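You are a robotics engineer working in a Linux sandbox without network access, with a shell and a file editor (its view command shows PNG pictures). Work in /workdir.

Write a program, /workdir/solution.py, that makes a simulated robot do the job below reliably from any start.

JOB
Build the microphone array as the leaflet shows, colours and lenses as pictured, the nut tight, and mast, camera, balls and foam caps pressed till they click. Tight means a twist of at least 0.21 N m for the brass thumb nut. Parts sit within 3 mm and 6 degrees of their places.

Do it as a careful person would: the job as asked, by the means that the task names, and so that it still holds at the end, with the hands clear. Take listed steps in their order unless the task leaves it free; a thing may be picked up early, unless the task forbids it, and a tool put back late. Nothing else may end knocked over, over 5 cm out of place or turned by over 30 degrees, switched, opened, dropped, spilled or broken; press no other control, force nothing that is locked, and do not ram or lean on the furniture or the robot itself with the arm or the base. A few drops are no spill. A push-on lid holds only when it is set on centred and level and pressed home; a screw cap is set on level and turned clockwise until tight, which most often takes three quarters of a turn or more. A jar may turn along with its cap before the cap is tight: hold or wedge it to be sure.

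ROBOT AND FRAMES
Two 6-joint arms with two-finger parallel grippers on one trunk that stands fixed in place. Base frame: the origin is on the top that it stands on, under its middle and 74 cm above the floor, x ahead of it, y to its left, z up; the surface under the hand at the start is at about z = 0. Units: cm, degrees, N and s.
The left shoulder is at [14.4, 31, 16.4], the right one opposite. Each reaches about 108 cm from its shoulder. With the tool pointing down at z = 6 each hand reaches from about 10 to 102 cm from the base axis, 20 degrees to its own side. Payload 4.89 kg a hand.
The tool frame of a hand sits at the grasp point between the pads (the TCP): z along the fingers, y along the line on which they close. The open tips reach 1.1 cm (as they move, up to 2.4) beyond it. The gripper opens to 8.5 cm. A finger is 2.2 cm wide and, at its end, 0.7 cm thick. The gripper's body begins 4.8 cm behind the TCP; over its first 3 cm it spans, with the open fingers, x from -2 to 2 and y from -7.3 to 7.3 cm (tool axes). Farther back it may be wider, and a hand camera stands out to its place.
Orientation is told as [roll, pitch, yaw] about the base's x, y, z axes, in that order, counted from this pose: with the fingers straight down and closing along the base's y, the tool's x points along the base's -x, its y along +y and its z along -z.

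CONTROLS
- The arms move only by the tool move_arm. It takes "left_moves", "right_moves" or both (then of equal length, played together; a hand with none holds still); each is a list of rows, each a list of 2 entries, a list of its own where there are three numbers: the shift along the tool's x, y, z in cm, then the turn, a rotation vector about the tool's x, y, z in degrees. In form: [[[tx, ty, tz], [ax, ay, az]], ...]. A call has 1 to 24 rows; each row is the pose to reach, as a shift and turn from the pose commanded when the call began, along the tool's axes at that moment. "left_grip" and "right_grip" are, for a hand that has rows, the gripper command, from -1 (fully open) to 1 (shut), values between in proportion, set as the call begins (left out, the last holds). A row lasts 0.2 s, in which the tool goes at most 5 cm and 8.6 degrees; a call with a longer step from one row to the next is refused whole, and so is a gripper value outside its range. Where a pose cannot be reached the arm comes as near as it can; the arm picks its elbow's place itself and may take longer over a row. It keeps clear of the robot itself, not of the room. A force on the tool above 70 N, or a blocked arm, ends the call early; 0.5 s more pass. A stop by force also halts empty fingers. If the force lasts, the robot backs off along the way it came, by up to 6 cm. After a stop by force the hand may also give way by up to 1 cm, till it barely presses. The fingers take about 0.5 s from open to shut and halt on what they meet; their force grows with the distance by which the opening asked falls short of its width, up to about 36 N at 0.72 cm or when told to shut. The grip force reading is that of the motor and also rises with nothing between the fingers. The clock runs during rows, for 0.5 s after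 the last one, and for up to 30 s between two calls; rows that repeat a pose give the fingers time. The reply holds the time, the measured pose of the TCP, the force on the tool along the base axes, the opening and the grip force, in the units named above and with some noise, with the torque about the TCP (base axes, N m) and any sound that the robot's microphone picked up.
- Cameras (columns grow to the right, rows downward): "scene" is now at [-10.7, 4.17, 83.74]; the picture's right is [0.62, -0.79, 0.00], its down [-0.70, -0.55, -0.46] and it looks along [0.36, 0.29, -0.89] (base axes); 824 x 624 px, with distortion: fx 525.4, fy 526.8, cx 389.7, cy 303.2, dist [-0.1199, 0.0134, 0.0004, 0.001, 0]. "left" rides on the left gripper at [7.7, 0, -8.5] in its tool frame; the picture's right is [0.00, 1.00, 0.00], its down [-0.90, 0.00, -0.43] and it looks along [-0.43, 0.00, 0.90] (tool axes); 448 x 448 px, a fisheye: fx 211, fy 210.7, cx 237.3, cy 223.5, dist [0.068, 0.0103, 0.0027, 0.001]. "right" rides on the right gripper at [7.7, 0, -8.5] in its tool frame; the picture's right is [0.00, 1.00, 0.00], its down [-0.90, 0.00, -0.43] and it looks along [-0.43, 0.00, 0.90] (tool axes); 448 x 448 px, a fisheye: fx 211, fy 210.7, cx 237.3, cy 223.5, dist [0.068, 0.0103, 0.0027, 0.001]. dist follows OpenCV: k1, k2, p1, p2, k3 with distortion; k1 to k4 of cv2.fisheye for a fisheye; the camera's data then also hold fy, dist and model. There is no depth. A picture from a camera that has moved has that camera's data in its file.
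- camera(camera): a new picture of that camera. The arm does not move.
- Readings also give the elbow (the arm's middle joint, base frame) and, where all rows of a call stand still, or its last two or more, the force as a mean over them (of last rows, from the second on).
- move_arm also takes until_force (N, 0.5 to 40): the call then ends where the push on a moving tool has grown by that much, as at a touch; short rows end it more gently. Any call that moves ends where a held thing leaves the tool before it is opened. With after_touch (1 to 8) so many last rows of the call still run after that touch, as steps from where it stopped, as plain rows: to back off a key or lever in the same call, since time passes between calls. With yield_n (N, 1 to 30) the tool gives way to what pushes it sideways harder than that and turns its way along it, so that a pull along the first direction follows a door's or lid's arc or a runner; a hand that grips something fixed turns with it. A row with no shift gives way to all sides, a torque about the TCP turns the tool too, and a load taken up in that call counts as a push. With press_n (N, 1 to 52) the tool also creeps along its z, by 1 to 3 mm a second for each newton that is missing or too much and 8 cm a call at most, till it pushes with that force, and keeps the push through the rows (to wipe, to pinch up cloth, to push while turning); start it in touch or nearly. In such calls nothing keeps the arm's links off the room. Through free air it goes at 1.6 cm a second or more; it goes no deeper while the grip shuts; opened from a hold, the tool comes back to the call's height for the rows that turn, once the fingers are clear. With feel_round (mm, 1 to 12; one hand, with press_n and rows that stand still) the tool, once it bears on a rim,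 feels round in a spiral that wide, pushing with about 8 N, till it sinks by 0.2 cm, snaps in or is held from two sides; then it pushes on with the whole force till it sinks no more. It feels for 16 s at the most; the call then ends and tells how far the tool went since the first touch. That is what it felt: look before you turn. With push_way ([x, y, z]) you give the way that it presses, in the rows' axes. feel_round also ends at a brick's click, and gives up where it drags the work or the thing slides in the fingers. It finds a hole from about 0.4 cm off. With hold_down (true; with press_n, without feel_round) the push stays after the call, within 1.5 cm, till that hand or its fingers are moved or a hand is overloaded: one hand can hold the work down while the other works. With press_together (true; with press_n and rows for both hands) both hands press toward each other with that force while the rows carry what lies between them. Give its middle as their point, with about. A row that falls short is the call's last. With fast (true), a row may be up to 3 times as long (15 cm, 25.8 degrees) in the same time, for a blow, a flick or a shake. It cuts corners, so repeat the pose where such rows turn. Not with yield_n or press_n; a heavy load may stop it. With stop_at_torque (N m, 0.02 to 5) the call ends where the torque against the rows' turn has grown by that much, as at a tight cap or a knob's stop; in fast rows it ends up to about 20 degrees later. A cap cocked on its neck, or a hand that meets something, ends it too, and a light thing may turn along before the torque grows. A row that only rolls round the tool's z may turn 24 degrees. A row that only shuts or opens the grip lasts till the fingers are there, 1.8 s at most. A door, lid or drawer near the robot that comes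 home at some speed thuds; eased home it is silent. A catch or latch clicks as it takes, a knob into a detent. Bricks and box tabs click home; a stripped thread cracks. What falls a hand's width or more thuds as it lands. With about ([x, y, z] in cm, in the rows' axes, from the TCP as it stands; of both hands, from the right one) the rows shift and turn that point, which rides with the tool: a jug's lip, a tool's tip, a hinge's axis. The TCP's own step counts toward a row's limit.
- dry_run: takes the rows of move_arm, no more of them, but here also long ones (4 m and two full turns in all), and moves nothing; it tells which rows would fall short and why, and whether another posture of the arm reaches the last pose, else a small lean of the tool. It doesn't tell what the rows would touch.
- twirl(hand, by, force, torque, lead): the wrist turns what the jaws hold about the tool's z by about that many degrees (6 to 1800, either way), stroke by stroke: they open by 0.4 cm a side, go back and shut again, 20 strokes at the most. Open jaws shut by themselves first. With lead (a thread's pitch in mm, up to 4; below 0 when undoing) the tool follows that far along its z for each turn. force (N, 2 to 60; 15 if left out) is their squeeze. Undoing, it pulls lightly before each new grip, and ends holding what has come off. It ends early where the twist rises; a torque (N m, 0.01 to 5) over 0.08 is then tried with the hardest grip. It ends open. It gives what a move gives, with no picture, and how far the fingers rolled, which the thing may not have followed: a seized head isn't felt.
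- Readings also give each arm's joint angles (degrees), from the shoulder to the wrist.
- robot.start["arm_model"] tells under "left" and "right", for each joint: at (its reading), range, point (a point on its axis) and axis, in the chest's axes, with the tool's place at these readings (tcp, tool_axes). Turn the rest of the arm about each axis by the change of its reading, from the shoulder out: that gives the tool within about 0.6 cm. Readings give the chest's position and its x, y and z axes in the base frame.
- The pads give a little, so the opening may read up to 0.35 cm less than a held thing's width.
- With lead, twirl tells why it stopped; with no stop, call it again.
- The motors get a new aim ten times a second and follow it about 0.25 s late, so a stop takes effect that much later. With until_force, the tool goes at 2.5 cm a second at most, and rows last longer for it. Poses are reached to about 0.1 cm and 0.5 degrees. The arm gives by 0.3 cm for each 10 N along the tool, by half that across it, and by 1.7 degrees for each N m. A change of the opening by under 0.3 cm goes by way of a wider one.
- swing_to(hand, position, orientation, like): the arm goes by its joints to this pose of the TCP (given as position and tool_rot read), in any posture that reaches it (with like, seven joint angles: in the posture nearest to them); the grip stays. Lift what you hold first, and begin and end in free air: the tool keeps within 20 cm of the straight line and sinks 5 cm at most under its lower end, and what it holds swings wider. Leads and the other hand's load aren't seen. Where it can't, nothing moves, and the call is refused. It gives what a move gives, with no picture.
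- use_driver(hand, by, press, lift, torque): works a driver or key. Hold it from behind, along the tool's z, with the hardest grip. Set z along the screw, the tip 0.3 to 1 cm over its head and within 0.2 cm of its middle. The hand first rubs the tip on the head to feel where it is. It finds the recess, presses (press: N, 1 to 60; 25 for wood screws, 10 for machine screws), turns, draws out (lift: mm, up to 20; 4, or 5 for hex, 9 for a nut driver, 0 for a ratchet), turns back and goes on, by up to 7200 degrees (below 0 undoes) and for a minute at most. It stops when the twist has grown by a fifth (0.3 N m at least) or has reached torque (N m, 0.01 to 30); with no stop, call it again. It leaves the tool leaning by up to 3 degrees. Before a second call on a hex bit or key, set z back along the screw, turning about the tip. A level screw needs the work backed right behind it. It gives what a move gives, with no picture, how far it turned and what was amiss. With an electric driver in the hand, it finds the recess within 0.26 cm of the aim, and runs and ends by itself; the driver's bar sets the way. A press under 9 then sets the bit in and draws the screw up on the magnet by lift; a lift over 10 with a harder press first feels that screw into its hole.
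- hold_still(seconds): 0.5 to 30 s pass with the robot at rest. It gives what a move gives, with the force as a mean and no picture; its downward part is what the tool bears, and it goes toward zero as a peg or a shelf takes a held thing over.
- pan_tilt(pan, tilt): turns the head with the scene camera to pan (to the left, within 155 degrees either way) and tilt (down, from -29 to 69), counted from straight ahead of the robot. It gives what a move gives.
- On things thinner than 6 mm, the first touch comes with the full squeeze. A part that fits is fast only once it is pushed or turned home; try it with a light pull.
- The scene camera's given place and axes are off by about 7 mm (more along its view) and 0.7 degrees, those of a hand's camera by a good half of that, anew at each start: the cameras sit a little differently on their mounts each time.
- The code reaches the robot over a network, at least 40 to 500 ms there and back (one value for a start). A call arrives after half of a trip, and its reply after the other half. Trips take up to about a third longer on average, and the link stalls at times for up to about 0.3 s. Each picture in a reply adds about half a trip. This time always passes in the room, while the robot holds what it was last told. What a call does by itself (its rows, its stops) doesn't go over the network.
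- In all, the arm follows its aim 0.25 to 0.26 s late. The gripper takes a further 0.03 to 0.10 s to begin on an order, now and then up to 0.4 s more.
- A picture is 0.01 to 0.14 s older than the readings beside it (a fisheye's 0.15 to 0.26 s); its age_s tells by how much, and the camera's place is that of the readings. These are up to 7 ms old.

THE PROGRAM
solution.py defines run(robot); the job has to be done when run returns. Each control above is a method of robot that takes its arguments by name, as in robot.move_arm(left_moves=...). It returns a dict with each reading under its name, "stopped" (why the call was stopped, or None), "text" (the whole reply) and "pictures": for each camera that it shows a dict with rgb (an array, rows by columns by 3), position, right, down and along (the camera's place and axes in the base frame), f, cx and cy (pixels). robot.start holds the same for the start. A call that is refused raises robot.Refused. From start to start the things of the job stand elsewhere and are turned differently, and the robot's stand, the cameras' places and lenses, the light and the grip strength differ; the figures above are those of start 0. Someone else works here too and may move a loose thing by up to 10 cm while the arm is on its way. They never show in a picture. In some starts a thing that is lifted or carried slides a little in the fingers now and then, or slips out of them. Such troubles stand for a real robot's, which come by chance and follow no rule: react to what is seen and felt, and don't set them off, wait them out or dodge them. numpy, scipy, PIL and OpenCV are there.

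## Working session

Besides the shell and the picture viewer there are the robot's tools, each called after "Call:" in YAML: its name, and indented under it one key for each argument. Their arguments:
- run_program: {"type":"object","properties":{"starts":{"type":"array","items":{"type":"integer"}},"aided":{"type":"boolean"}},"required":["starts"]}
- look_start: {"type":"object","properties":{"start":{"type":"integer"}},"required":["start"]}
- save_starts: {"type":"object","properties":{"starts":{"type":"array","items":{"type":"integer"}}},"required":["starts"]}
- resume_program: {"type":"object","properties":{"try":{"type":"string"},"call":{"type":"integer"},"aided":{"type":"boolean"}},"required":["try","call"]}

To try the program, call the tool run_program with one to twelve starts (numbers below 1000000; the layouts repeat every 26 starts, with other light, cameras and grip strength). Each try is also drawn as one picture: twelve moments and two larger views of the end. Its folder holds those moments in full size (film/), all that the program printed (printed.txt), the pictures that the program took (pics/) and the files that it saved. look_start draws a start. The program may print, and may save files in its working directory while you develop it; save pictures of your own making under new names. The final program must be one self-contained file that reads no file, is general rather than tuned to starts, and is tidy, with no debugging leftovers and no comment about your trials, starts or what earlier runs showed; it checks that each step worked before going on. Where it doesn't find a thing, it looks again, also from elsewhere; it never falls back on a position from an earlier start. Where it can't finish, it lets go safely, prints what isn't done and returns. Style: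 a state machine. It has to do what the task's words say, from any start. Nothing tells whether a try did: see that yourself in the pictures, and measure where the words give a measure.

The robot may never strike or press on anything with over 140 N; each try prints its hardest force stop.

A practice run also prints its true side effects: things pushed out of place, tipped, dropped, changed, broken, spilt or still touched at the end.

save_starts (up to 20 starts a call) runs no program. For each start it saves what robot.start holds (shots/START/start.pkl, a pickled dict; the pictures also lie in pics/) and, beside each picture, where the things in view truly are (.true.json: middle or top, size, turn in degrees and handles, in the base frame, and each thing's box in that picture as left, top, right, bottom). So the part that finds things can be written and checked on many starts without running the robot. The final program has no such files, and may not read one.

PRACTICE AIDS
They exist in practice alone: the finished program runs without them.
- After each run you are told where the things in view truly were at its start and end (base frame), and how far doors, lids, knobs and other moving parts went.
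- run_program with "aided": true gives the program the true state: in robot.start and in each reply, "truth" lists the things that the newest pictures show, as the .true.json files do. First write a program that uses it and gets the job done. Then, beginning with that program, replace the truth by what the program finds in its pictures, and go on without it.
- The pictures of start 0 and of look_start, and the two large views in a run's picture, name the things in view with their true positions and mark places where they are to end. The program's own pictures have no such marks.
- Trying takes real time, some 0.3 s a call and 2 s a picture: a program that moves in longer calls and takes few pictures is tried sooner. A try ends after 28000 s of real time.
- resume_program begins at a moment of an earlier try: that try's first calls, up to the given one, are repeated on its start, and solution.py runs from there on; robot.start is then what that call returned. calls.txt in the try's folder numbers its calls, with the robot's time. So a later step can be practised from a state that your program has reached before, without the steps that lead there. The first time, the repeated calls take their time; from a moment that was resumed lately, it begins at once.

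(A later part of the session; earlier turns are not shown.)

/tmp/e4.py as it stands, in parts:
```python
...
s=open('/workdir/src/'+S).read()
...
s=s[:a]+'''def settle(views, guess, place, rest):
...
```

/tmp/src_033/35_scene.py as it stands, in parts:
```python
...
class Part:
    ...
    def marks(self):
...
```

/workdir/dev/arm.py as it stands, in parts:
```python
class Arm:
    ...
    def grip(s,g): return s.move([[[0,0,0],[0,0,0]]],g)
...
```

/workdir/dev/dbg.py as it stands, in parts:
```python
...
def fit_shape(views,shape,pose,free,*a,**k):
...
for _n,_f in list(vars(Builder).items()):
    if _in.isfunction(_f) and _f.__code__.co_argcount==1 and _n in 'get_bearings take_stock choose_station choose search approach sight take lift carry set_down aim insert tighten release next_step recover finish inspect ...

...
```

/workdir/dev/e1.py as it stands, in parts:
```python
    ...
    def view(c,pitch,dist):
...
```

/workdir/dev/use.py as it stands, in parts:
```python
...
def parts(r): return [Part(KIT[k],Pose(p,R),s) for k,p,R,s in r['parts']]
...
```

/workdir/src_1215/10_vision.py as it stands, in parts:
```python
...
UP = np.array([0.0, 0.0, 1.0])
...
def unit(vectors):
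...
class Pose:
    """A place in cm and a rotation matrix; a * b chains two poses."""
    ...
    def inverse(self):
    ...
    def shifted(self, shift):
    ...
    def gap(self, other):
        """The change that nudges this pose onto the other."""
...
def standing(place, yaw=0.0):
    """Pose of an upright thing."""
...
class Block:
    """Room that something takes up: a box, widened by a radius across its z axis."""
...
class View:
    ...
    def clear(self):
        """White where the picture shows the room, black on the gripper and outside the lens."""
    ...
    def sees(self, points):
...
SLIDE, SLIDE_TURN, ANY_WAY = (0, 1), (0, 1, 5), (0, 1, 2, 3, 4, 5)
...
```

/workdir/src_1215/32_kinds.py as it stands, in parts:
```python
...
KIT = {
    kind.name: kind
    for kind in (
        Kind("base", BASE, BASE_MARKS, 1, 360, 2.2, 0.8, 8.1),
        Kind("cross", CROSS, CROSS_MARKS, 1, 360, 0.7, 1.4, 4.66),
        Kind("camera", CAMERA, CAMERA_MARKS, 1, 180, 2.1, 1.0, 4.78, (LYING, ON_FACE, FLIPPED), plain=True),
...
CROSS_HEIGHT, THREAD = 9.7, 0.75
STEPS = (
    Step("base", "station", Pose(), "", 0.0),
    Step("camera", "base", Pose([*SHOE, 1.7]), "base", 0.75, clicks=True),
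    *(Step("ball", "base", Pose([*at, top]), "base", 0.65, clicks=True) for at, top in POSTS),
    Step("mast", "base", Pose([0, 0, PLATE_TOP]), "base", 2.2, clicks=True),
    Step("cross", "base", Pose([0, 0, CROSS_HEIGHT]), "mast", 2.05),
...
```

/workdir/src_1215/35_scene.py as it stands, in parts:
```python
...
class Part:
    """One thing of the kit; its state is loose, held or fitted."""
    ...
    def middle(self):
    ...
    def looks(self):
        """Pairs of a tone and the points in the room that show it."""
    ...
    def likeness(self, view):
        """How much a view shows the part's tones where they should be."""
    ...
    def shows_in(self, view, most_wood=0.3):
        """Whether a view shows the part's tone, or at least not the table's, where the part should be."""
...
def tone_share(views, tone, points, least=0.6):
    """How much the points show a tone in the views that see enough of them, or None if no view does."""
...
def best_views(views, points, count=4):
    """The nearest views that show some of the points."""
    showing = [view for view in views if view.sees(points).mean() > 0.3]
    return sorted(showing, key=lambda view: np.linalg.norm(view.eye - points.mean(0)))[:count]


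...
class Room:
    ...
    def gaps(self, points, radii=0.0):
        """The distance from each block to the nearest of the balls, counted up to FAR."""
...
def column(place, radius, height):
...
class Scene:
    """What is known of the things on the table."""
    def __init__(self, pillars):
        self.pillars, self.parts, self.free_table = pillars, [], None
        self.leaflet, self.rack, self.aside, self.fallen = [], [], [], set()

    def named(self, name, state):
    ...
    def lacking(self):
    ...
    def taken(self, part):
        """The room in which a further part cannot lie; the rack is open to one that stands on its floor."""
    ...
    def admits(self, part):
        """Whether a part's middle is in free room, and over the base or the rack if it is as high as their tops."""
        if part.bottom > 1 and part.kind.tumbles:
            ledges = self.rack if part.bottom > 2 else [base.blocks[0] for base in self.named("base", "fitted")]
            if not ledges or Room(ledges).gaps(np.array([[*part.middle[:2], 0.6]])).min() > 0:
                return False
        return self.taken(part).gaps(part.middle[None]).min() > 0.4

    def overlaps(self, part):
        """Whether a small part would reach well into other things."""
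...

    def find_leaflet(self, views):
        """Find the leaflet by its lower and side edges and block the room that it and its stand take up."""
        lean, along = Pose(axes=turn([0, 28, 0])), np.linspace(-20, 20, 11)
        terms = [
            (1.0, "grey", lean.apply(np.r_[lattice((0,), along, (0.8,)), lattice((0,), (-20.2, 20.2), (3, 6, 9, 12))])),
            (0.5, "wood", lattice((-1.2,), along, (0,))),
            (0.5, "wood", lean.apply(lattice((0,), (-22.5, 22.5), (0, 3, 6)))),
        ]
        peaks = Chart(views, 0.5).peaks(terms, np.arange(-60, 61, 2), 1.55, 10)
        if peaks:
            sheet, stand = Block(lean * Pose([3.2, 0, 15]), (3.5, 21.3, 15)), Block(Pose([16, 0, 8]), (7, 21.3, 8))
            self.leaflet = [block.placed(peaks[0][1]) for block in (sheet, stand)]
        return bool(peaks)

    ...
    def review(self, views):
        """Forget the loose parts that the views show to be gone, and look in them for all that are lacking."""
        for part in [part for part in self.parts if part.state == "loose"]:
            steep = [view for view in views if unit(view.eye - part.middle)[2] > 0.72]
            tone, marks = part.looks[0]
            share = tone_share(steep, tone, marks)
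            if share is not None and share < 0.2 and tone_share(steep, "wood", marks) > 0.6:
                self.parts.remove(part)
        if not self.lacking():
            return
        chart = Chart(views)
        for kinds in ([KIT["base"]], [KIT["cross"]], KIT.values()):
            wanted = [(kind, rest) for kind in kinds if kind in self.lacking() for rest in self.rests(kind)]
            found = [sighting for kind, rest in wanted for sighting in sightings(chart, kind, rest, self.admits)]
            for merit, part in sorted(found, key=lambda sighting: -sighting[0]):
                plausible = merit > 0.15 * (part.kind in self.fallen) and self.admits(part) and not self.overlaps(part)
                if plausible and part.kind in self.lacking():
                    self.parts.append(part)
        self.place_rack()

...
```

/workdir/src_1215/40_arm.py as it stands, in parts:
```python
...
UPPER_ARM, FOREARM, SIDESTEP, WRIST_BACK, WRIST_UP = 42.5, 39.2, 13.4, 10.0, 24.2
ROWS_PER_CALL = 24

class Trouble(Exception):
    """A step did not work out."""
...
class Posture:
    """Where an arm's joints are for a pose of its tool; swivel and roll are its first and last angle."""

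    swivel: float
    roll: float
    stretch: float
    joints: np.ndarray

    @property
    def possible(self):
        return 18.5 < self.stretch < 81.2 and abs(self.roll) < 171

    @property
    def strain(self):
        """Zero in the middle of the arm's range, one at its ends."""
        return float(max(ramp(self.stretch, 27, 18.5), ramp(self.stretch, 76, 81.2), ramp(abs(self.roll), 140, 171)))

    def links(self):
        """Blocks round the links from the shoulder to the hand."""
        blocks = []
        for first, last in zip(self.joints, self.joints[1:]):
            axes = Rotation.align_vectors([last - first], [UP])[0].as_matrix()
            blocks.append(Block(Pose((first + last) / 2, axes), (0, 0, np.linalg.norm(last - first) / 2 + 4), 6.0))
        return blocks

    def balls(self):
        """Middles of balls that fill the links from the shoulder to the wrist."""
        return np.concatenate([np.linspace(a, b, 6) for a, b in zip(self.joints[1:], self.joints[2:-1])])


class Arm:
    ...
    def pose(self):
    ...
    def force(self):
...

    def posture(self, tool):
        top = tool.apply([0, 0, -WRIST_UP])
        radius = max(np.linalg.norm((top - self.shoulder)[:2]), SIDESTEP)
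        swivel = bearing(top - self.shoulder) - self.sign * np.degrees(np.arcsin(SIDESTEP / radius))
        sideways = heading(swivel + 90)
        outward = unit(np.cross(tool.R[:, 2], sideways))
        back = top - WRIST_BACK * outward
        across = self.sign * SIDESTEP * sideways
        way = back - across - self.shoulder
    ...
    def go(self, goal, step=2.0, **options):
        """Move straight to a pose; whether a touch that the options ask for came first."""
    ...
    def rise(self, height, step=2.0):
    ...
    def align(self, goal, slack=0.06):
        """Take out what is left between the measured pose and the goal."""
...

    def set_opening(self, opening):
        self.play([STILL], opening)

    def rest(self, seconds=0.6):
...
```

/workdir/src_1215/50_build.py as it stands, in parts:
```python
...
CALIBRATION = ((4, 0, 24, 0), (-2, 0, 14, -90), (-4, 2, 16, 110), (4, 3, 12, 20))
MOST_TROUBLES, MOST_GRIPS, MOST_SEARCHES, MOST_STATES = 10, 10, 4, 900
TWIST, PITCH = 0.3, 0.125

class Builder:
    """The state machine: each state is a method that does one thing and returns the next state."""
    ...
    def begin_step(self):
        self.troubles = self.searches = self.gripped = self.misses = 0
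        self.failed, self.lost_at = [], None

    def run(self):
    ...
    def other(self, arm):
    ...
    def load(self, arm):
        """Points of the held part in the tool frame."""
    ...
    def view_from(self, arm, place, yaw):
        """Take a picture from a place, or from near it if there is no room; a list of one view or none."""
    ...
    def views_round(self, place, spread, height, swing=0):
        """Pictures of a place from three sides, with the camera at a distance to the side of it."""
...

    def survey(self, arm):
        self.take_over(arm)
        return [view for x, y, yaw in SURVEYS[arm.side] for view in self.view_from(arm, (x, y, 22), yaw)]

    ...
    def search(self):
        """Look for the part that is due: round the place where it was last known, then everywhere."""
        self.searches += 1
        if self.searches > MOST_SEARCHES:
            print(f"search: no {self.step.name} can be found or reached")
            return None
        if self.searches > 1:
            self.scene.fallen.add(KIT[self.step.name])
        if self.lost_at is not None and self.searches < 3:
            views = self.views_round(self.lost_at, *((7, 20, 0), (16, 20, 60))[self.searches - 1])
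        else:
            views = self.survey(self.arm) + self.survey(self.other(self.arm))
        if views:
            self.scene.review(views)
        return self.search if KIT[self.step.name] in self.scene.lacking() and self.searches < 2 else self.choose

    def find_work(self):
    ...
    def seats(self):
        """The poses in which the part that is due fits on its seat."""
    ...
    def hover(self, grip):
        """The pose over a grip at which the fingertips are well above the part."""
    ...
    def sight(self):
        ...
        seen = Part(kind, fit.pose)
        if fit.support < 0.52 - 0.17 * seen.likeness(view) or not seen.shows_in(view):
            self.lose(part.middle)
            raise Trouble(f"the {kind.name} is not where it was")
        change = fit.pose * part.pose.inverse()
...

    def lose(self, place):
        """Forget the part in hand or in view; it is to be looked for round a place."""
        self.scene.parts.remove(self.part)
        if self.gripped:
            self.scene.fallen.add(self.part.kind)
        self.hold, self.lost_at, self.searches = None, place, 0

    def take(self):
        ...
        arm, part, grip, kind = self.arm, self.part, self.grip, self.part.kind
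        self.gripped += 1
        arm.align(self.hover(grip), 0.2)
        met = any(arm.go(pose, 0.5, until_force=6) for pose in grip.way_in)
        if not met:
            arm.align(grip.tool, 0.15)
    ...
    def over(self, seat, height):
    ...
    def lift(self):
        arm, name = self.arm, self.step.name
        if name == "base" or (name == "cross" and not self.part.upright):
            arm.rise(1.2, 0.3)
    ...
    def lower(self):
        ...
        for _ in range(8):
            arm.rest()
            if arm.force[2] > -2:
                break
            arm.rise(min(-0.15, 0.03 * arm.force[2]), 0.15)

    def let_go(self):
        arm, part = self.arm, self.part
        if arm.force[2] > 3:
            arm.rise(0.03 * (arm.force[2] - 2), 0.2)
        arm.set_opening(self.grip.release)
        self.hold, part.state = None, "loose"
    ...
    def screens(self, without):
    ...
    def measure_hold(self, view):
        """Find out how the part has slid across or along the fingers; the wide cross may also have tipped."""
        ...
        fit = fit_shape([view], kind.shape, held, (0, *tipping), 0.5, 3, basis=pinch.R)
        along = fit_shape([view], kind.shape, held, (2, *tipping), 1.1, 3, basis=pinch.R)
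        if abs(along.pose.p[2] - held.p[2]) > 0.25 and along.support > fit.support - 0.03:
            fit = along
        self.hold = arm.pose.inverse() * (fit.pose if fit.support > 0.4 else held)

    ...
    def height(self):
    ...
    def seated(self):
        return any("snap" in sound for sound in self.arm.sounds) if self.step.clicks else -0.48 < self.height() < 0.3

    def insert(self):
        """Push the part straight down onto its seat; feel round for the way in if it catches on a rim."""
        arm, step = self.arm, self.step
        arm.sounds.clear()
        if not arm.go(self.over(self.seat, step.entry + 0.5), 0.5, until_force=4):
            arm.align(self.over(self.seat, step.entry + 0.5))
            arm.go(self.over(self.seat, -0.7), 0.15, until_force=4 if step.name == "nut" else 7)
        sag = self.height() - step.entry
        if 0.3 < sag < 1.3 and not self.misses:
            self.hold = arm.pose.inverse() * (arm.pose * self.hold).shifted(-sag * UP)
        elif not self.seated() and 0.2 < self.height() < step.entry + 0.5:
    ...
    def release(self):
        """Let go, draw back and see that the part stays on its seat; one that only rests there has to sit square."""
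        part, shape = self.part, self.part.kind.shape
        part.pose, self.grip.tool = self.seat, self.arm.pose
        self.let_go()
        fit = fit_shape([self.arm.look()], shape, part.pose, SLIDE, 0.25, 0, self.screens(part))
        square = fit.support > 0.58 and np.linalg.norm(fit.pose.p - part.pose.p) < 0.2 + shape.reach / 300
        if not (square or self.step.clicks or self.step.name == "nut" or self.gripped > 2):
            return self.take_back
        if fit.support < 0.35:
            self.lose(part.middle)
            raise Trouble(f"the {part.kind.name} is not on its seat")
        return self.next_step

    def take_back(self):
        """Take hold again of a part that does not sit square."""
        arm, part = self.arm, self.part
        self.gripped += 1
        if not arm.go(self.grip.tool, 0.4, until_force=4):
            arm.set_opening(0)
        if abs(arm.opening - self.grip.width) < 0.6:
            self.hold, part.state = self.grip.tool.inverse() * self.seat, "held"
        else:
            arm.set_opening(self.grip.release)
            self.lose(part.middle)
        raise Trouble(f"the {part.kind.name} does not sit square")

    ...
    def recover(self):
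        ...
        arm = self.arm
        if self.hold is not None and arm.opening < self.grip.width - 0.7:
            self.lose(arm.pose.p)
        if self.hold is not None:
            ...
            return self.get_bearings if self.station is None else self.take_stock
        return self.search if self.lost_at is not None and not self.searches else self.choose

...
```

```bash
cd /workdir && cat > /tmp/e.py <<'E'
from dev.ed import sub
sub('35_scene.py','''    showing = [view for view in views if view.sees(points).mean() > 0.3]
    return sorted(showing, key=lambda view: np.linalg.norm(view.eye - points.mean(0)))[:count]
''','''    ranges = {view: np.linalg.norm(view.eye - points.mean(0)) for view in views if view.sees(points).mean() > 0.3}
    return [view for view in sorted(ranges, key=ranges.get)[:count] if ranges[view] < 1.8 * min(ranges.values())]
''')
sub('35_scene.py','''        self.leaflet, self.rack, self.aside, self.fallen = [], [], [], set()
''','''        self.leaflet, self.rack, self.aside = [], [], []
        self.fallen, self.mistaken = set(), []
''')
sub('35_scene.py','''        return self.taken(part).gaps(part.middle[None]).min() > 0.4
''','''        return self.taken(part).gaps(np.array([part.middle, [*part.middle[:2], part.bottom + 0.45]])).min() > 0.4
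''')
sub('35_scene.py','''    def find_leaflet(self, views):
''','''    def in_plain_view(self, part, views):
        """Whether a part shows in the views that look down on it past all known things."""
        (tone, marks), room = part.looks[0], self.taken(part)
        steep = [view for view in views if unit(view.eye - part.middle)[2] > 0.6]
        unscreened = [view for view in steep if room.gaps(np.linspace(marks.mean(0), view.eye, 60)[2:]).min() > 0.1]
        return (tone_share(unscreened, tone, marks, 0.3) or 0) > 0.35

    def trust(self, part):
        """The less, the more often a part was wrongly thought to be at this one's place."""
        return 0.4 ** sum(other.kind is part.kind and np.linalg.norm(other.middle - part.middle) < 1.5 for other in self.mistaken)

    def find_leaflet(self, views):
''')
sub('35_scene.py','''sorted(found, key=lambda sighting: -sighting[0]):
                plausible = merit > 0.15 * (part.kind in self.fallen) and self.admits(part) and not self.overlaps(part)
                if plausible and part.kind in self.lacking():
                    self.parts.append(part)
''','''sorted(found, key=lambda sighting: -sighting[0] * self.trust(sighting[1])):
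                needed = part.kind in self.lacking() and merit > 0.15 * (part.kind in self.fallen)
                if needed and self.admits(part) and not self.overlaps(part) and self.in_plain_view(part, views):
                    self.parts.append(part)
''')
sub('50_build.py','''MOST_STATES = 10, 10, 4, 900''','''MOST_STATES = 14, 10, 7, 900''')
sub('50_build.py','''        self.failed, self.lost_at = [], None
''','''        self.failed, self.lost_at, self.just_lost = [], None, False
''')
sub('50_build.py','''        """Look for the part that is due: round the place where it was last known, then everywhere."""
        self.searches += 1
        if self.searches > MOST_SEARCHES:
            print(f"search: no {self.step.name} can be found or reached")
            return None
        if self.searches > 1:
            self.scene.fallen.add(KIT[self.step.name])
        if self.lost_at is not None and self.searches < 3:
            views = self.views_round(self.lost_at, *((7, 20, 0), (16, 20, 60))[self.searches - 1])
        else:
            views = self.survey(self.arm) + self.survey(self.other(self.arm))
        if views:
            self.scene.review(views)
        return self.search if KIT[self.step.name] in self.scene.lacking() and self.searches < 2 else self.choose
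''','''        """Look for the part that is due, by turns close round the place where it was last known, wider, and everywhere."""
        scene, kind = self.scene, KIT[self.step.name]
        if self.searches >= MOST_SEARCHES:
            print(f"search: no {kind.name} can be found or reached")
            return None
        spread = (7, 16, None)[self.searches % 3] if self.lost_at is not None else None
        swing, self.searches, self.just_lost = 50 * self.searches, self.searches + 1, False
        if spread:
            views = self.views_round(self.lost_at, spread, 20, swing)
            self.search_seat(views)
        else:
            views = self.survey(self.arm, swing) + self.survey(self.other(self.arm), swing)
        scene.review(views)
        if kind in scene.lacking() and kind not in scene.fallen and self.searches > 1:
            scene.fallen.add(kind)
            scene.review(views)
        return self.search if kind in scene.lacking() and self.searches < 2 else self.choose

    def search_seat(self, views):
        """Note the part that is due if it has come to rest on its way into its seat."""
        kind = KIT[self.step.name]
        if views and self.gripped and self.step.guide and kind in self.scene.lacking():
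            poses = [self.seats()[0].shifted(height * UP) for height in np.arange(0, self.step.entry + 0.3, 0.5)]
            fits = [fit_shape(views, kind.shape, pose, (0, 1, 2), 0.3, 0, self.screens(None)) for pose in poses]
            fit = max(fits, key=lambda fit: fit.support)
            part = Part(kind, fit.pose)
            if fit.support > 0.6 and max(part.likeness(view) for view in views) > 0.5:
                self.scene.parts.append(part)
''')
sub('50_build.py','''    def survey(self, arm):
''','''    def survey(self, arm, swing=0):
''')
sub('50_build.py','''self.view_from(arm, (x, y, 22), yaw)]''','''self.view_from(arm, (x, y, 22), yaw + swing)]''')
sub('35_scene.py','''        if not self.lacking():
''','''        if not views or not self.lacking():
''')
sub('50_build.py','''        if fit.support < 0.52 - 0.17 * seen.likeness(view) or not seen.shows_in(view):
''','''        leeway = (0.17 if kind.name == "camera" else 0.05) * seen.likeness(view)
        if fit.support < 0.52 - leeway or not seen.shows_in(view):
''')
sub('50_build.py','''    def lose(self, place):
        """Forget the part in hand or in view; it is to be looked for round a place."""
        self.scene.parts.remove(self.part)
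        if self.gripped:
            self.scene.fallen.add(self.part.kind)
        self.hold, self.lost_at, self.searches = None, place, 0
''','''    def lose(self, place, mistaken=False):
        """Forget the part in hand or in view; it is to be looked for round a place, and further afield after mistakes."""
        self.scene.parts.remove(self.part)
        if self.gripped:
            self.scene.fallen.add(self.part.kind)
        if mistaken:
            self.scene.mistaken.append(self.part)
        else:
            self.searches = 0
        self.hold, self.lost_at, self.just_lost = None, place, True
''')
sub('50_build.py','''            self.lose(part.middle)
            raise Trouble(f"the {kind.name} is not where it was")''','''            self.lose(part.middle, mistaken=True)
            raise Trouble(f"the {kind.name} is not where it was")''')
sub('50_build.py','''            self.lose(part.middle)
            raise Trouble(f"the fingers did not''','''            self.lose(part.middle, mistaken=True)
            raise Trouble(f"the fingers did not''')
sub('50_build.py','''        if self.hold is not None and arm.opening < self.grip.width - 0.7:
''','''        arm.rest()
        if self.hold is not None and arm.opening < EMPTY:
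''')
sub('50_build.py','''TWIST, PITCH = 0.3, 0.125''','''TWIST, PITCH, EMPTY = 0.3, 0.125, 0.4''')
sub('50_build.py','''return self.search if self.lost_at is not None and not self.searches else self.choose''','''return self.search if self.just_lost else self.choose''')
sub('50_build.py','''        arm, name = self.arm, self.step.name
        if name == "base" or''','''        """Draw the part clear of its neighbours, unless it is on its way into its seat already."""
        arm, name, held = self.arm, self.step.name, self.arm.pose * self.hold
        self.seat = min(self.seats(), key=lambda seat: np.linalg.norm(held.gap(seat)))
        if self.step.guide and np.linalg.norm(held.gap(self.seat)[:2]) < 0.4 and self.height() > -0.5:
            return self.push_home
        if name == "base" or''')
sub('50_build.py','''        """Push the part straight down onto its seat; feel round for the way in if it catches on a rim."""
        arm, step = self.arm, self.step
        arm.sounds.clear()
        if not arm.go(self.over(self.seat, step.entry + 0.5), 0.5, until_force=4):
            arm.align(self.over(self.seat, step.entry + 0.5))
            arm.go(self.over(self.seat, -0.7), 0.15, until_force=4 if step.name == "nut" else 7)
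        sag = self.height() - step.entry
        if 0.3 < sag < 1.3 and not self.misses:
''','''        """Bring the part straight down until it meets its seat."""
        arm, step = self.arm, self.step
        if not arm.go(self.over(self.seat, step.entry + 0.5), 0.5, until_force=4):
            arm.align(self.over(self.seat, step.entry + 0.5))
            arm.go(self.over(self.seat, -0.7), 0.15, until_force=4 if step.name == "nut" else 7)
        return self.push_home

    def push_home(self):
        """Press the part onto its seat; feel round for the way in if it has caught on a rim."""
        arm, step = self.arm, self.step
        sag = self.height() - step.entry
        if 0.3 < sag < 1.3 and not self.misses:
''')
sub('50_build.py','''        self.gripped += 1
        arm.align(self.hover(grip), 0.2)
''','''        self.gripped += 1
        arm.sounds.clear()
        arm.align(self.hover(grip), 0.2)
''')
sub('50_build.py','''        along = fit_shape([view], kind.shape, held, (2, *tipping), 1.1, 3, basis=pinch.R)
        if abs(along.pose.p[2] - held.p[2]) > 0.25 and along.support > fit.support - 0.03:
            fit = along
''','''        for sag, handicap in ((0, -0.03), (1.6, 0.06))[: 1 + (kind.shape.hull[:, 2].max() > 2.5)]:
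            along = fit_shape([view], kind.shape, held.shifted(-sag * UP), (2, *tipping), 1.1, 3, basis=pinch.R)
            if abs(along.pose.p[2] - held.p[2]) > 0.25 and along.support > fit.support + handicap:
                fit = along
''')
sub('50_build.py','''shape, part.pose, SLIDE, 0.25, 0, self.screens(part))''','''shape, part.pose, part.free, 0.25, 2, self.screens(part))''')
E
PYTHONPATH=$PYTHONPATH:/workdir python3 /tmp/e.py; sed -i "s/check take_back'/check take_back push_home'/" dev/dbg.py; ls dev/t4*.py dev/t50.py; cat dev/t49.py; grep -l measure_hold dev/*.py; grep -h "heard" runs/03[68]*/log.txt | grep -o "heard[^']*" | sed 's/[0-9.]\+/N/g' | sort | uniq -c
```

```text
dev/t4.py
dev/t40.py
dev/t41.py
dev/t42.py
dev/t43.py
dev/t44.py
dev/t45.py
dev/t46.py
dev/t47.py
dev/t48.py
dev/t49.py
dev/t50.py
from dev.use import *
import multiprocessing as mp
CASES=[(66,'ball',49),(33,'ball',48),(58,'ball',40),(61,'ball',None),(59,'mount',72),(11,'mount',70),(34,'mount',72),(34,'red microphone',96),(62,'camera',36),(42,'camera',31),(70,'camera',None),(61,'mast',None),(59,'nut',59),(58,'camera',31)]
def job(c):
    st,name,i=c; V=views((38,st))
    if i is None: i=next(j for j,r in enumerate(V) if r['state']=='search' and r['step']==name)
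    f=open(f'runs/038_start{st}/snaps.pkl','rb'); s=pickle.load(f)
    ub=lambda bs:[Block(Pose(p,R),h,r) for p,R,h,r in bs]
    sc=Scene([column((6,42),7.5,3),column((6,-42),7.5,3)]); sc.parts=parts(V[i]); sc.leaflet=ub(s['leaflet']); sc.rack=ub(s['rack']); sc.fallen.add(KIT[name])
    vs=[mk(V[j]) for j in range(i,i+3)]; t=time.time(); before=set(sc.parts)
    ch=Chart(vs); k=KIT[name]
    F=sorted([(m,p) for rest in sc.rests(k) for m,p in sightings(ch,k,rest,sc.admits) if not sc.overlaps(p)],key=lambda x:-x[0])
    T=[(t['centre'],t['yaw'],t['tilt']) for j in range(i,i+3) for t in V[j]['truth'] if name.split()[-1] in t['name'] and name.split()[0] in t['name'] and not any(np.linalg.norm(np.array(t['centre'])-p.middle)<1 for p in sc.parts)][:1]
    print(c,'%.0fs'%(time.time()-t),'truth',T,'\n    '+'\n    '.join(f'{m:.2f} {p.middle} y{p.pose.yaw:.0f} t{p.pose.tilt:.0f} b{p.bottom:.1f}' for m,p in F[:3]),flush=True)
if __name__=='__main__':
    cv2.setNumThreads(1); mp.Pool(2).map(job,CASES,1)
      1 heard: pop
    115 heard: snap
      9 heard: thud
```

```bash
cd /workdir && cat > /tmp/e.py <<'E'
from dev.ed import sub
sub('50_build.py','''        arm, step = self.arm, self.step
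        if not arm.go(self.over(self.seat, step.entry + 0.5)''','''        arm, step = self.arm, self.step
        arm.sounds.clear()
        if not arm.go(self.over(self.seat, step.entry + 0.5)''')
E
PYTHONPATH=$PYTHONPATH:/workdir python3 /tmp/e.py; grep -B6 -A3 "heard: pop" runs/03[68]*/log.txt | cut -c1-230
cat > dev/t49b.py <<'E'
from dev.t49 import *
def job(c):
    st,name,i=c; V=views((38,st))
    if i is None: i=next(j for j,r in enumerate(V) if r['state']=='search' and r['step']==name)
    f=open(f'runs/038_start{st}/snaps.pkl','rb'); s=pickle.load(f)
    ub=lambda bs:[Block(Pose(p,R),h,r) for p,R,h,r in bs]
    sc=Scene([column((6,42),7.5,3),column((6,-42),7.5,3)]); sc.parts=parts(V[i]); sc.leaflet=ub(s['leaflet']); sc.rack=ub(s['rack']); sc.fallen.add(KIT[name])
    vs=[mk(V[j]) for j in range(i,i+3)]; t=time.time(); before=set(sc.parts)
    T=[(t['centre'],t['yaw'],t['tilt']) for j in range(i,i+3) for t in V[j]['truth'] if name.split()[-1] in t['name'] and name.split()[0] in t['name'] and not any(np.linalg.norm(np.array(t['centre'])-p.middle)<1 for p in sc.parts)][:1]
    sc.review(vs)
    print(c,'%.0fs'%(time.time()-t),'truth',T,' | '.join(f'{p.kind.name} {p.middle} y{p.pose.yaw:.0f} t{p.pose.tilt:.0f} b{p.bottom:.1f}' for p in sc.parts if p not in before),flush=True)
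if __name__=='__main__':
    cv2.setNumThreads(1); mp.Pool(2).map(job,CASES,1)
E
cat > dev/t62.py <<'E'
from dev.tidy import *
import multiprocessing as mp
def job(r):
    t=TV(os.path.basename(r)); sc=t.scene(); print(r,[k.name for k in sc.lacking()],[p.middle[:2].round() for p in sc.named('ball','loose')],flush=True)
cv2.setNumThreads(1); mp.Pool(2).map(job,sorted(glob.glob('runs/039_*')),1)
E
export OMP_NUM_THREADS=1; python3 -m dev.t49b; python3 -m dev.t62; python3 -m dev.t9 | grep -v "lack \[\] miss \[\] \[\]"
```

```text
runs/036_start70/log.txt-      fit BASE (0, 1, 5) sup 0.51 n436 change [ 0.02 -0.09  0.    0.    0.   -0.24]
runs/036_start70/log.txt-insert [camera] left t242.0 c168 w392 p17
runs/036_start70/log.txt-        c169 move {'until_force': 4, 'left_moves': 10} t244.9 [51.88, -1.14, 6.26] [-0.5, -0.1, -0.2] F [0.0, 0.2, -1.1] w 4.8 29.8 M [0.0, 0.03, 0.0] 
runs/036_start70/log.txt-        c170 move {'left_moves': 1} t245.7 [51.94, -1.22, 6.16] [-0.2, -0.3, -0.7] F [-0.5, 0.0, -0.5] w 4.8 29.2 M [0.03, -0.03, 0.0] 
runs/036_start70/log.txt-        c171 move {'until_force': 7, 'left_moves': 14} t248.5 [51.86, -1.25, 4.93] [-0.4, -0.2, -0.6] F [0.0, 0.3, -2.6] w 4.8 29.6 M [-0.07, 0.02, 0.0] ['heard: snap', 'stopped in row 11 (left hand): the 
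runs/036_start70/log.txt-release [camera] left t248.5 c171 w402 p17
runs/036_start70/log.txt:        c172 move {'left_moves': 1, 'left_grip': -0.3600000000000001} t249.6 [51.87, -1.23, 5.05] [-0.4, -0.2, 0.0] F [0.5, 0.0, -0.8] w 5.8 0.1 M [0.0, 0.01, -0.03] ['heard: pop']
runs/036_start70/log.txt-        c173 move {'left_moves': 6} t251.3 [51.91, -1.3, 9.17] [-0.4, -0.2, 0.0] F [0.3, -0.5, -0.2] w 5.8 0.1 M [0.0, 0.0, 0.01] 
runs/036_start70/log.txt-        c174 hold {'seconds': 0.6} t252.5 [51.91, -1.31, 9.16] [-0.4, -0.2, 0.0] F [0.0, -0.3, -0.9] w 5.8 0.1 M [-0.01, 0.02, 0.0] 
runs/036_start70/log.txt-      view 32 tb [-0.08 -0.1   0.  ] yaw -90.0 tilt 0
(33, 'ball', 48) 7s truth [] ball [38.4  -2.71  1.35] y-0 t180 b0.0
(66, 'ball', 49) 8s truth [] ball [33.43  0.83  0.88] y81 t80 b-0.0
(58, 'ball', 40) 7s truth [] ball [35.84 -0.05  1.35] y-0 t180 b0.0
(61, 'ball', None) 7s truth [] ball [28.84 -0.79  0.88] y10 t80 b0.0
(11, 'mount', 70) 14s truth [([39.7, 30.6, 0.9], -97.0, 180)] mount [39.72 30.47  0.9 ] y-0 t180 b0.0
(59, 'mount', 72) 19s truth [([28.2, 13.5, 1.5], 17.0, 90)] mount [28.09 13.43  1.5 ] y-73 t90 b0.0
(34, 'red microphone', 96) 4s truth [([35.9, 13.2, 6.5], -130.0, 0)] red microphone [35.97 13.37  6.6 ] y-0 t0 b3.5
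(34, 'mount', 72) 12s truth [([30.5, 34.4, 1.5], 143.0, 90)] mount [30.69 34.44  1.5 ] y52 t90 b0.0
(42, 'camera', 31) 11s truth [([33.8, 63.9, 2.1], -64.0, 20)] camera [33.64 63.67  1.7 ] y112 t0 b0.0
(62, 'camera', 36) 21s truth [([42.3, 48.0, 1.7], 85.0, 180)] camera [42.34 47.16  1.7 ] y85 t0 b0.0
(61, 'mast', None) 5s truth [([30.7, 39.5, 5.3], 141.0, 0)] 
(70, 'camera', None) 12s truth [([35.1, 61.7, 2.4], -80.0, 90)] camera [35.15 62.39  2.37] y-86 t90 b0.0
(59, 'nut', 59) 2s truth [([27.0, 63.7, 0.8], -121.0, 0)] nut [26.99 63.59  0.75] y-0 t0 b0.0
(58, 'camera', 31) 11s truth [([39.7, 59.0, 1.7], -97.0, 0)] camera [39.4  58.74  1.7 ] y-97 t0 b0.0
runs/039_start106 [] [array([ 8., 15.]), array([20.,  2.]), array([31., -1.])]
runs/039_start105 [] [array([13., 11.]), array([25.,  3.]), array([37.,  7.])]
runs/039_start107 [] [array([10.,  9.]), array([24.,  3.]), array([41., 11.])]
runs/039_start109 [] [array([10.,  5.]), array([18., -1.]), array([31.,  2.])]
runs/039_start116 [] [array([16.,  2.]), array([20., -1.]), array([33.,  2.])]
runs/039_start121 [] [array([6., 5.]), array([29., -1.]), array([43.,  6.])]
runs/039_start123 [] [array([22.,  1.]), array([30., 15.]), array([29.,  6.])]
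runs/039_start127 [] [array([20.,  2.]), array([25.,  0.]), array([34.,  3.])]
runs/039_start128 [] [array([20., -1.]), array([24.,  1.]), array([8., 2.])]
runs/039_start129 [] [array([10.,  9.]), array([28.,  4.]), array([35.,  3.])]
```

```bash
cd /workdir && python3 - <<'E'
import glob,re,collections
D=collections.defaultdict(list)
for f in glob.glob('runs/03[4-8]*/log.txt'):
    cur=None
    for l in open(f):
        m=re.match(r'insert \[(\w+)',l)
        if m: cur=m[1]
        if 'heard: snap' in l: D[cur,'press' if 'press_n' in l else 'until'].append(float(re.search(r'F \[[^,]*,[^,]*, ([^\]]*)\]',l)[1]))
        if 'pop' in l: print(f,l[:80])
for k,v in D.items(): print(k,len(v),sorted(v)[:12],sorted(v)[-4:])
E
grep -h -B3 -A3 "heard: snap" runs/036_start3[0-5]/log.txt | grep -A3 -B3 "snap" | grep -i -A5 "insert \[cap" | cut -c1-220 | head -14
```

```text
runs/036_start70/log.txt         c172 move {'left_moves': 1, 'left_grip': -0.3600000000000001} t249.6 [51
('camera', 'press') 10 [-0.4, -0.1, 0.1, 0.4, 0.5, 0.6, 0.7, 1.1, 1.3, 20.2] [0.7, 1.1, 1.3, 20.2]
('ball', 'press') 29 [-0.7, -0.6, -0.3, -0.2, -0.1, 0.1, 0.2, 0.2, 0.3, 0.3, 0.4, 0.4] [1.5, 1.6, 1.7, 20.1]
('ball', 'until') 19 [-3.0, -2.3, -2.1, -2.1, -1.7, -1.4, -1.3, -1.1, -1.0, -0.9, -0.8, -0.2] [0.4, 0.4, 0.5, 0.9]
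('mast', 'until') 4 [-2.6, -2.3, -1.9, -0.6] [-2.6, -2.3, -1.9, -0.6]
('cap', 'press') 18 [0.5, 0.6, 0.8, 0.8, 0.9, 1.1, 1.2, 1.2, 1.3, 1.3, 1.4, 1.6] [1.8, 1.9, 1.9, 2.3]
('cap', 'until') 18 [-0.2, 0.1, 0.3, 0.5, 0.6, 0.8, 0.9, 1.0, 1.0, 1.0, 1.3, 1.4] [1.6, 1.7, 2.0, 2.4]
('camera', 'until') 7 [-3.2, -2.6, -2.4, -1.8, -1.5, -0.4, 0.4] [-1.8, -1.5, -0.4, 0.4]
('mast', 'press') 10 [-0.6, -0.5, 0.1, 0.2, 0.2, 0.2, 0.5, 0.5, 1.1, 16.8] [0.5, 0.5, 1.1, 16.8]
insert [cap] right t1188.5 c661 w1932 p83
        c662 move {'until_force': 4, 'right_moves': 4} t1190.7 [39.08, 5.54, 18.78] [0.2, -0.1, 90.0] F [0.1, 0.6, 0.3] w 2.87 32.7 M [-0.02, 0.04, -0.01] 
        c663 move {'right_moves': 1} t1191.6 [39.02, 5.46, 18.69] [0.2, -0.1, 89.5] F [0.1, -0.5, 0.1] w 2.87 32.9 M [-0.02, 0.0, 0.01] 
        c664 move {'until_force': 7, 'right_moves': 23} t1196.8 [39.01, 5.56, 16.11] [0.2, -0.1, 90.0] F [-0.7, -0.5, 0.5] w 2.87 32.8 M [-0.02, -0.05, -0.01] ['heard: snap', 'stopped in row 22 (right hand): the force on
release [cap] right t1196.8 c664 w1954 p83
        c665 move {'right_moves': 1, 'right_grip': 0.08235294117647063} t1198.0 [39.01, 5.56, 16.11] [0.2, -0.1, 90.0] F [-0.5, 0.2, 0.3] w 3.94 0.0 M [-0.02, -0.01, -0.01] 
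--
insert [cap] right t1265.4 c708 w2080 p86
        c709 move {'until_force': 4, 'right_moves': 5} t1267.8 [52.21, -7.75, 18.53] [0.2, 0.3, 0.0] F [0.2, -0.5, 0.7] w 2.84 32.5 M [-0.03, -0.03, -0.02] 
        c710 move {'until_force': 7, 'right_moves': 23} t1269.9 [52.21, -7.75, 17.97] [0.2, 0.3, 0.0] F [-0.9, 0.9, 0.4] w 2.84 33.2 M [-0.01, -0.02, 0.02] ['stopped in row 7 (right hand): the force on the tool changed b
        c711 move {'press_n': 9, 'push_way': [-0.005235963831419579, -0.0034906035662378133, 0.9999801999887294], 'feel_round': 5, 'right_moves': 6} t1274.9 [52.1, -7.7, 15.99] [-0.1, 0.5, 0.0] F [-0.1, -0.7, 0.8] w 2.84
release [cap] right t1274.9 c711 w2112 p86
        c712 move {'right_moves': 1, 'right_grip': 0.08235294117647063} t1276.0 [52.1, -7.7, 15.99] [-0.1, 0.5, 0.0] F [-0.5, -0.2, 0.2] w 3.88 0.1 M [0.0, -0.05, 0.0] 
--
```

```bash
cd /workdir && cat > /tmp/e.py <<'E'
from dev.ed import sub
sub('50_build.py','''        return any("snap" in sound for sound in self.arm.sounds) if self.step.clicks else -0.48 < self.height() < 0.3
''','''        return self.arm.heard_click if self.step.clicks else -0.48 < self.height() < 0.3
''')
sub('40_arm.py','''    def posture(self, tool):
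''','''    @property
    def heard_click(self):
        """Whether a catch has snapped in and not popped out again since the sounds were last cleared."""
        heard = " ".join(self.sounds)
        return heard.rfind("snap") > heard.rfind("pop")

    def posture(self, tool):
''')
sub('40_arm.py','''    def set_opening(self, opening):
''','''    def ease(self):
        """Bear down just lightly on what the held thing rests on, neither pulling nor pressing."""
        if abs(self.force[2] - 1.5) > 2:
            self.rise(GIVE * (self.force[2] - 2), 0.2)

    def set_opening(self, opening):
''')
sub('40_arm.py','''ROWS_PER_CALL = 24''','''ROWS_PER_CALL, GIVE = 24, 0.03''')
sub('50_build.py','''        if arm.force[2] > 3:
            arm.rise(0.03 * (arm.force[2] - 2), 0.2)
''','''        arm.ease()
''')
sub('50_build.py','''0.03 * arm.force[2]''','''GIVE * arm.force[2]''')
sub('50_build.py','''        """Let go, draw back and see that the part stays on its seat; one that only rests there has to sit square."""
''','''        """Let go, draw back and see that the part stays on its seat: still clicked in, or else sitting square."""
''')
sub('50_build.py','''        if not (square or self.step.clicks or self.step.name == "nut" or self.gripped > 2):
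            return self.take_back
''','''        sits = self.arm.heard_click if self.step.clicks else square or self.step.name == "nut"
        if not sits and self.taken_back < MOST_TAKEN_BACK:
            return self.take_back
''')
sub('50_build.py','''            raise Trouble(f"the {part.kind.name} is not on its seat")
''','''            raise Trouble(f"the {part.kind.name} is not on its seat")
        if not sits:
            self.left_undone.append(f"making sure that the {part.kind.name} sits right")
''')
sub('50_build.py','''        """Take hold again of a part that does not sit square."""
        arm, part = self.arm, self.part
        self.gripped += 1
''','''        """Take hold again of a part that does not sit right."""
        arm, part = self.arm, self.part
        self.taken_back += 1
''')
sub('50_build.py','''            self.hold, part.state = self.grip.tool.inverse() * self.seat, "held"
''','''            self.hold, part.state = self.grip.tool.inverse() * self.seat, "held"
            if self.step.clicks:
                return self.push_home
''')
sub('50_build.py','''does not sit square")''','''does not sit right")''')
sub('50_build.py','''self.gripped = self.misses = 0''','''self.gripped = self.misses = self.taken_back = 0''')
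sub('50_build.py','''MOST_SEARCHES, MOST_STATES = 14, 10, 7, 900''','''MOST_SEARCHES, MOST_TAKEN_BACK, MOST_STATES = 14, 10, 7, 3, 900''')
E
PYTHONPATH=$PYTHONPATH:/workdir python3 /tmp/e.py
cat > dev/t63.py <<'E'
from dev.use import *
import multiprocessing as mp, types
def job(d):
    r,st=int(d[5:8]),int(d.split('start')[1]); o=[]
    for i,rec in enumerate(views((r,st))):
        if rec['state']!='aim' or not rec['hold']: continue
        v=mk(rec); h=Pose(*rec['hold']); b=types.SimpleNamespace(arm=types.SimpleNamespace(pose=v.tool),part=Part(KIT[rec['step']],None),hold=h)
        Builder.measure_hold(b,v); d_=b.hold.p-h.p
        if abs(d_[2])>0.2 or abs(d_[0])>0.25: o.append(f"{i} {rec['step'][:5]} x{d_[0]:.2f} z{d_[2]:.2f}")
    print(d,' | '.join(o),flush=True)
cv2.setNumThreads(1); mp.Pool(2).map(job,sorted(glob.glob('runs/03[68]_*')),1)
E
OMP_NUM_THREADS=1 python3 -m dev.t63
```

```text
runs/036_start34 43 ball x0.00 z1.18 | 56 mast x0.00 z1.11 | 57 mast x-0.29 z0.00 | 92 yello x0.00 z0.33
runs/036_start42 95 cap x0.02 z2.54
runs/036_start46 39 ball x-0.28 z0.00 | 83 yello x-0.00 z-0.26 | 95 cap x0.02 z2.30
runs/036_start47 43 ball x0.00 z0.34 | 47 ball x-0.00 z1.03 | 103 cap x-0.00 z-0.26
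runs/036_start58 39 ball x0.00 z0.40 | 47 mast x0.27 z0.05 | 63 mount x0.00 z0.26 | 79 yello x0.00 z0.34 | 99 cap x-0.00 z0.25
runs/036_start61 55 nut x0.00 z0.25 | 79 yello x-0.00 z0.28
runs/036_start59 35 ball x-0.00 z0.92 | 40 ball x0.01 z1.50 | 44 ball x-0.01 z1.01 | 48 ball x0.00 z1.68 | 68 nut x0.00 z0.34 | 69 nut x-0.33 z0.00
runs/036_start66 35 ball x-0.01 z1.00 | 44 ball x0.01 z1.07
runs/036_start62 39 ball x-0.00 z-0.26 | 71 mount x0.00 z0.25 | 79 yello x-0.35 z-0.00 | 87 blue  x0.00 z0.32
runs/038_start11 
runs/036_start70 39 ball x0.01 z1.21 | 95 cap x0.00 z0.26
runs/038_start33 35 camer x-0.00 z0.30 | 36 camer x-0.00 z-0.36
runs/038_start42 
runs/038_start58 
runs/038_start34 39 ball x-0.31 z-0.00 | 40 ball x-0.01 z1.07 | 85 mount x0.00 z-0.51
runs/038_start59 31 camer x0.00 z0.46 | 32 camer x-0.00 z-0.51 | 40 ball x0.00 z1.03 | 77 mount x-0.00 z-0.52
runs/038_start62 
runs/038_start66 40 camer x-0.00 z0.78
runs/038_start61 89 cross x-0.07 z0.37 | 90 cross x-0.05 z0.32
runs/038_start70 53 camer x-0.51 z-0.00 | 54 camer x-0.55 z0.00 | 59 camer x-0.01 z1.08 | 66 camer x0.00 z-1.14 | 67 camer x0.00 z-1.15 | 75 camer x-0.01 z-0.84
```

```bash
cd /workdir && cat > dev/t64.py <<'E'
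from dev.tidy import *
import re
out=[]
for d in sorted(glob.glob('runs/03[2-8]_*')):
    r,st=int(d[5:8]),int(d.split('start')[1])
    try: V=views((r,st)); Ls=open(d+'/log.txt').read().split('\n')
    except Exception as e: continue
    state=None; aims=[]; pos=None
    for l in Ls:
        m=re.match(r'(\w+) \[',l)
        if m:
            state=m[1]
            if state=='take': aims=[]
            if state in('release','tighten') and aims:
                for n in aims[-1:]:
                    if n>=len(V): continue
                    rec=V[n]; k=sum(p[3]=='fitted' for p in rec['parts']); s=STEPS[k]
                    if s.name!=rec['step'] or not V[aims[0]]['hold']: continue
                    h=Pose(*V[aims[0]]['hold']); z=(Pose(pos,rec['tool'][1])*h).p[2]-s.seat.p[2]-CROSS_HEIGHT*(s.frame=='cross')
                    out.append(dict(id=f'{r}/{st}/{n}',name=s.name,rec={k:rec[k] for k in('pic','mount','tool','opening','side')},hold=(h.p,h.R),dz=z))
                aims=[]
        m=re.match(r'\s+view (\d+)',l)
        if m and state=='aim': aims.append(int(m[1]))
        m=re.search(r'\} t[\d.]+ (\[[^\]]*\])',l)
        if m: pos=eval(m[1])
for r,name,ns,dz in (('129','mast',[325,333,337],1.5),('129','mast',[362,370,374],2.0),('127','yellow microphone',[559,566,571],1.6)):
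    t=TV('039_start'+r); k=KIT[name]; v=t(ns[0],k.width)
    P=standing([*v.tool.p[:2],k.foot],v.tool.yaw); P=fit_shape([v],k.shape,P,(0,),0.25,basis=P.R).pose; h=v.tool.inverse()*P
    for n in ns[1:]:
        v=t(n,k.width if name=='mast' else 1.35); out.append(dict(id=f'39/{r}/{n}',name=name,rec=dict(pic=v.picture,mount=t.m[t.side[n]],tool=(v.tool.p,v.tool.R),opening=v.opening,side=t.side[n]),hold=(h.p,h.R),dz=dz))
pickle.dump(out,open('dev/held.pkl','wb')); print(len(out)); print([(o['id'],o['name'][:5],round(float(o['dz']),2)) for o in out if abs(o['dz'])>0.22])
E
OMP_NUM_THREADS=1 python3 -m dev.t64; sed -n 21,31p dev/use.py
```

```text
459
[('32/15/61', 'mast', 0.24), ('33/30/75', 'mount', -0.37), ('33/33/32', 'camer', 0.8), ('33/33/76', 'mount', -0.33), ('33/33/109', 'cap', 0.35), ('33/34/32', 'camer', 0.73), ('36/34/57', 'mast', 0.92), ('36/34/76', 'mount', -0.27), ('36/59/57', 'mast', 0.26), ('36/59/69', 'nut', 0.31), ('36/61/79', 'yello', 0.22), ('38/11/75', 'mount', -0.34), ('38/33/36', 'camer', 0.68), ('38/34/85', 'mount', 0.22), ('38/59/32', 'camer', 0.41), ('38/66/41', 'camer', 0.74), ('39/129/333', 'mast', 1.5), ('39/129/337', 'mast', 1.5), ('39/129/370', 'mast', 2.0), ('39/129/374', 'mast', 2.0), ('39/127/566', 'yello', 1.6), ('39/127/571', 'yello', 1.6)]
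def views(run):
    out=[]
    with open(glob.glob(f'/workdir/runs/{run:03d}_*/views.pkl' if isinstance(run,int) else f'/workdir/runs/{run[0]:03d}_start{run[1]}/views.pkl')[0],'rb') as f:
        while True:
            try: r=pickle.load(f)
            except EOFError: break
            out.append(r)
    return out
def mk(r,mount=None):
    p=dict(r['pic']); p['rgb']=cv2.imdecode(p['rgb'],1)
    v=View(p,r['mount'] if mount is None else mount,Pose(*r['tool']),r['opening']); v.rec=r; v.picture=p; return v
```

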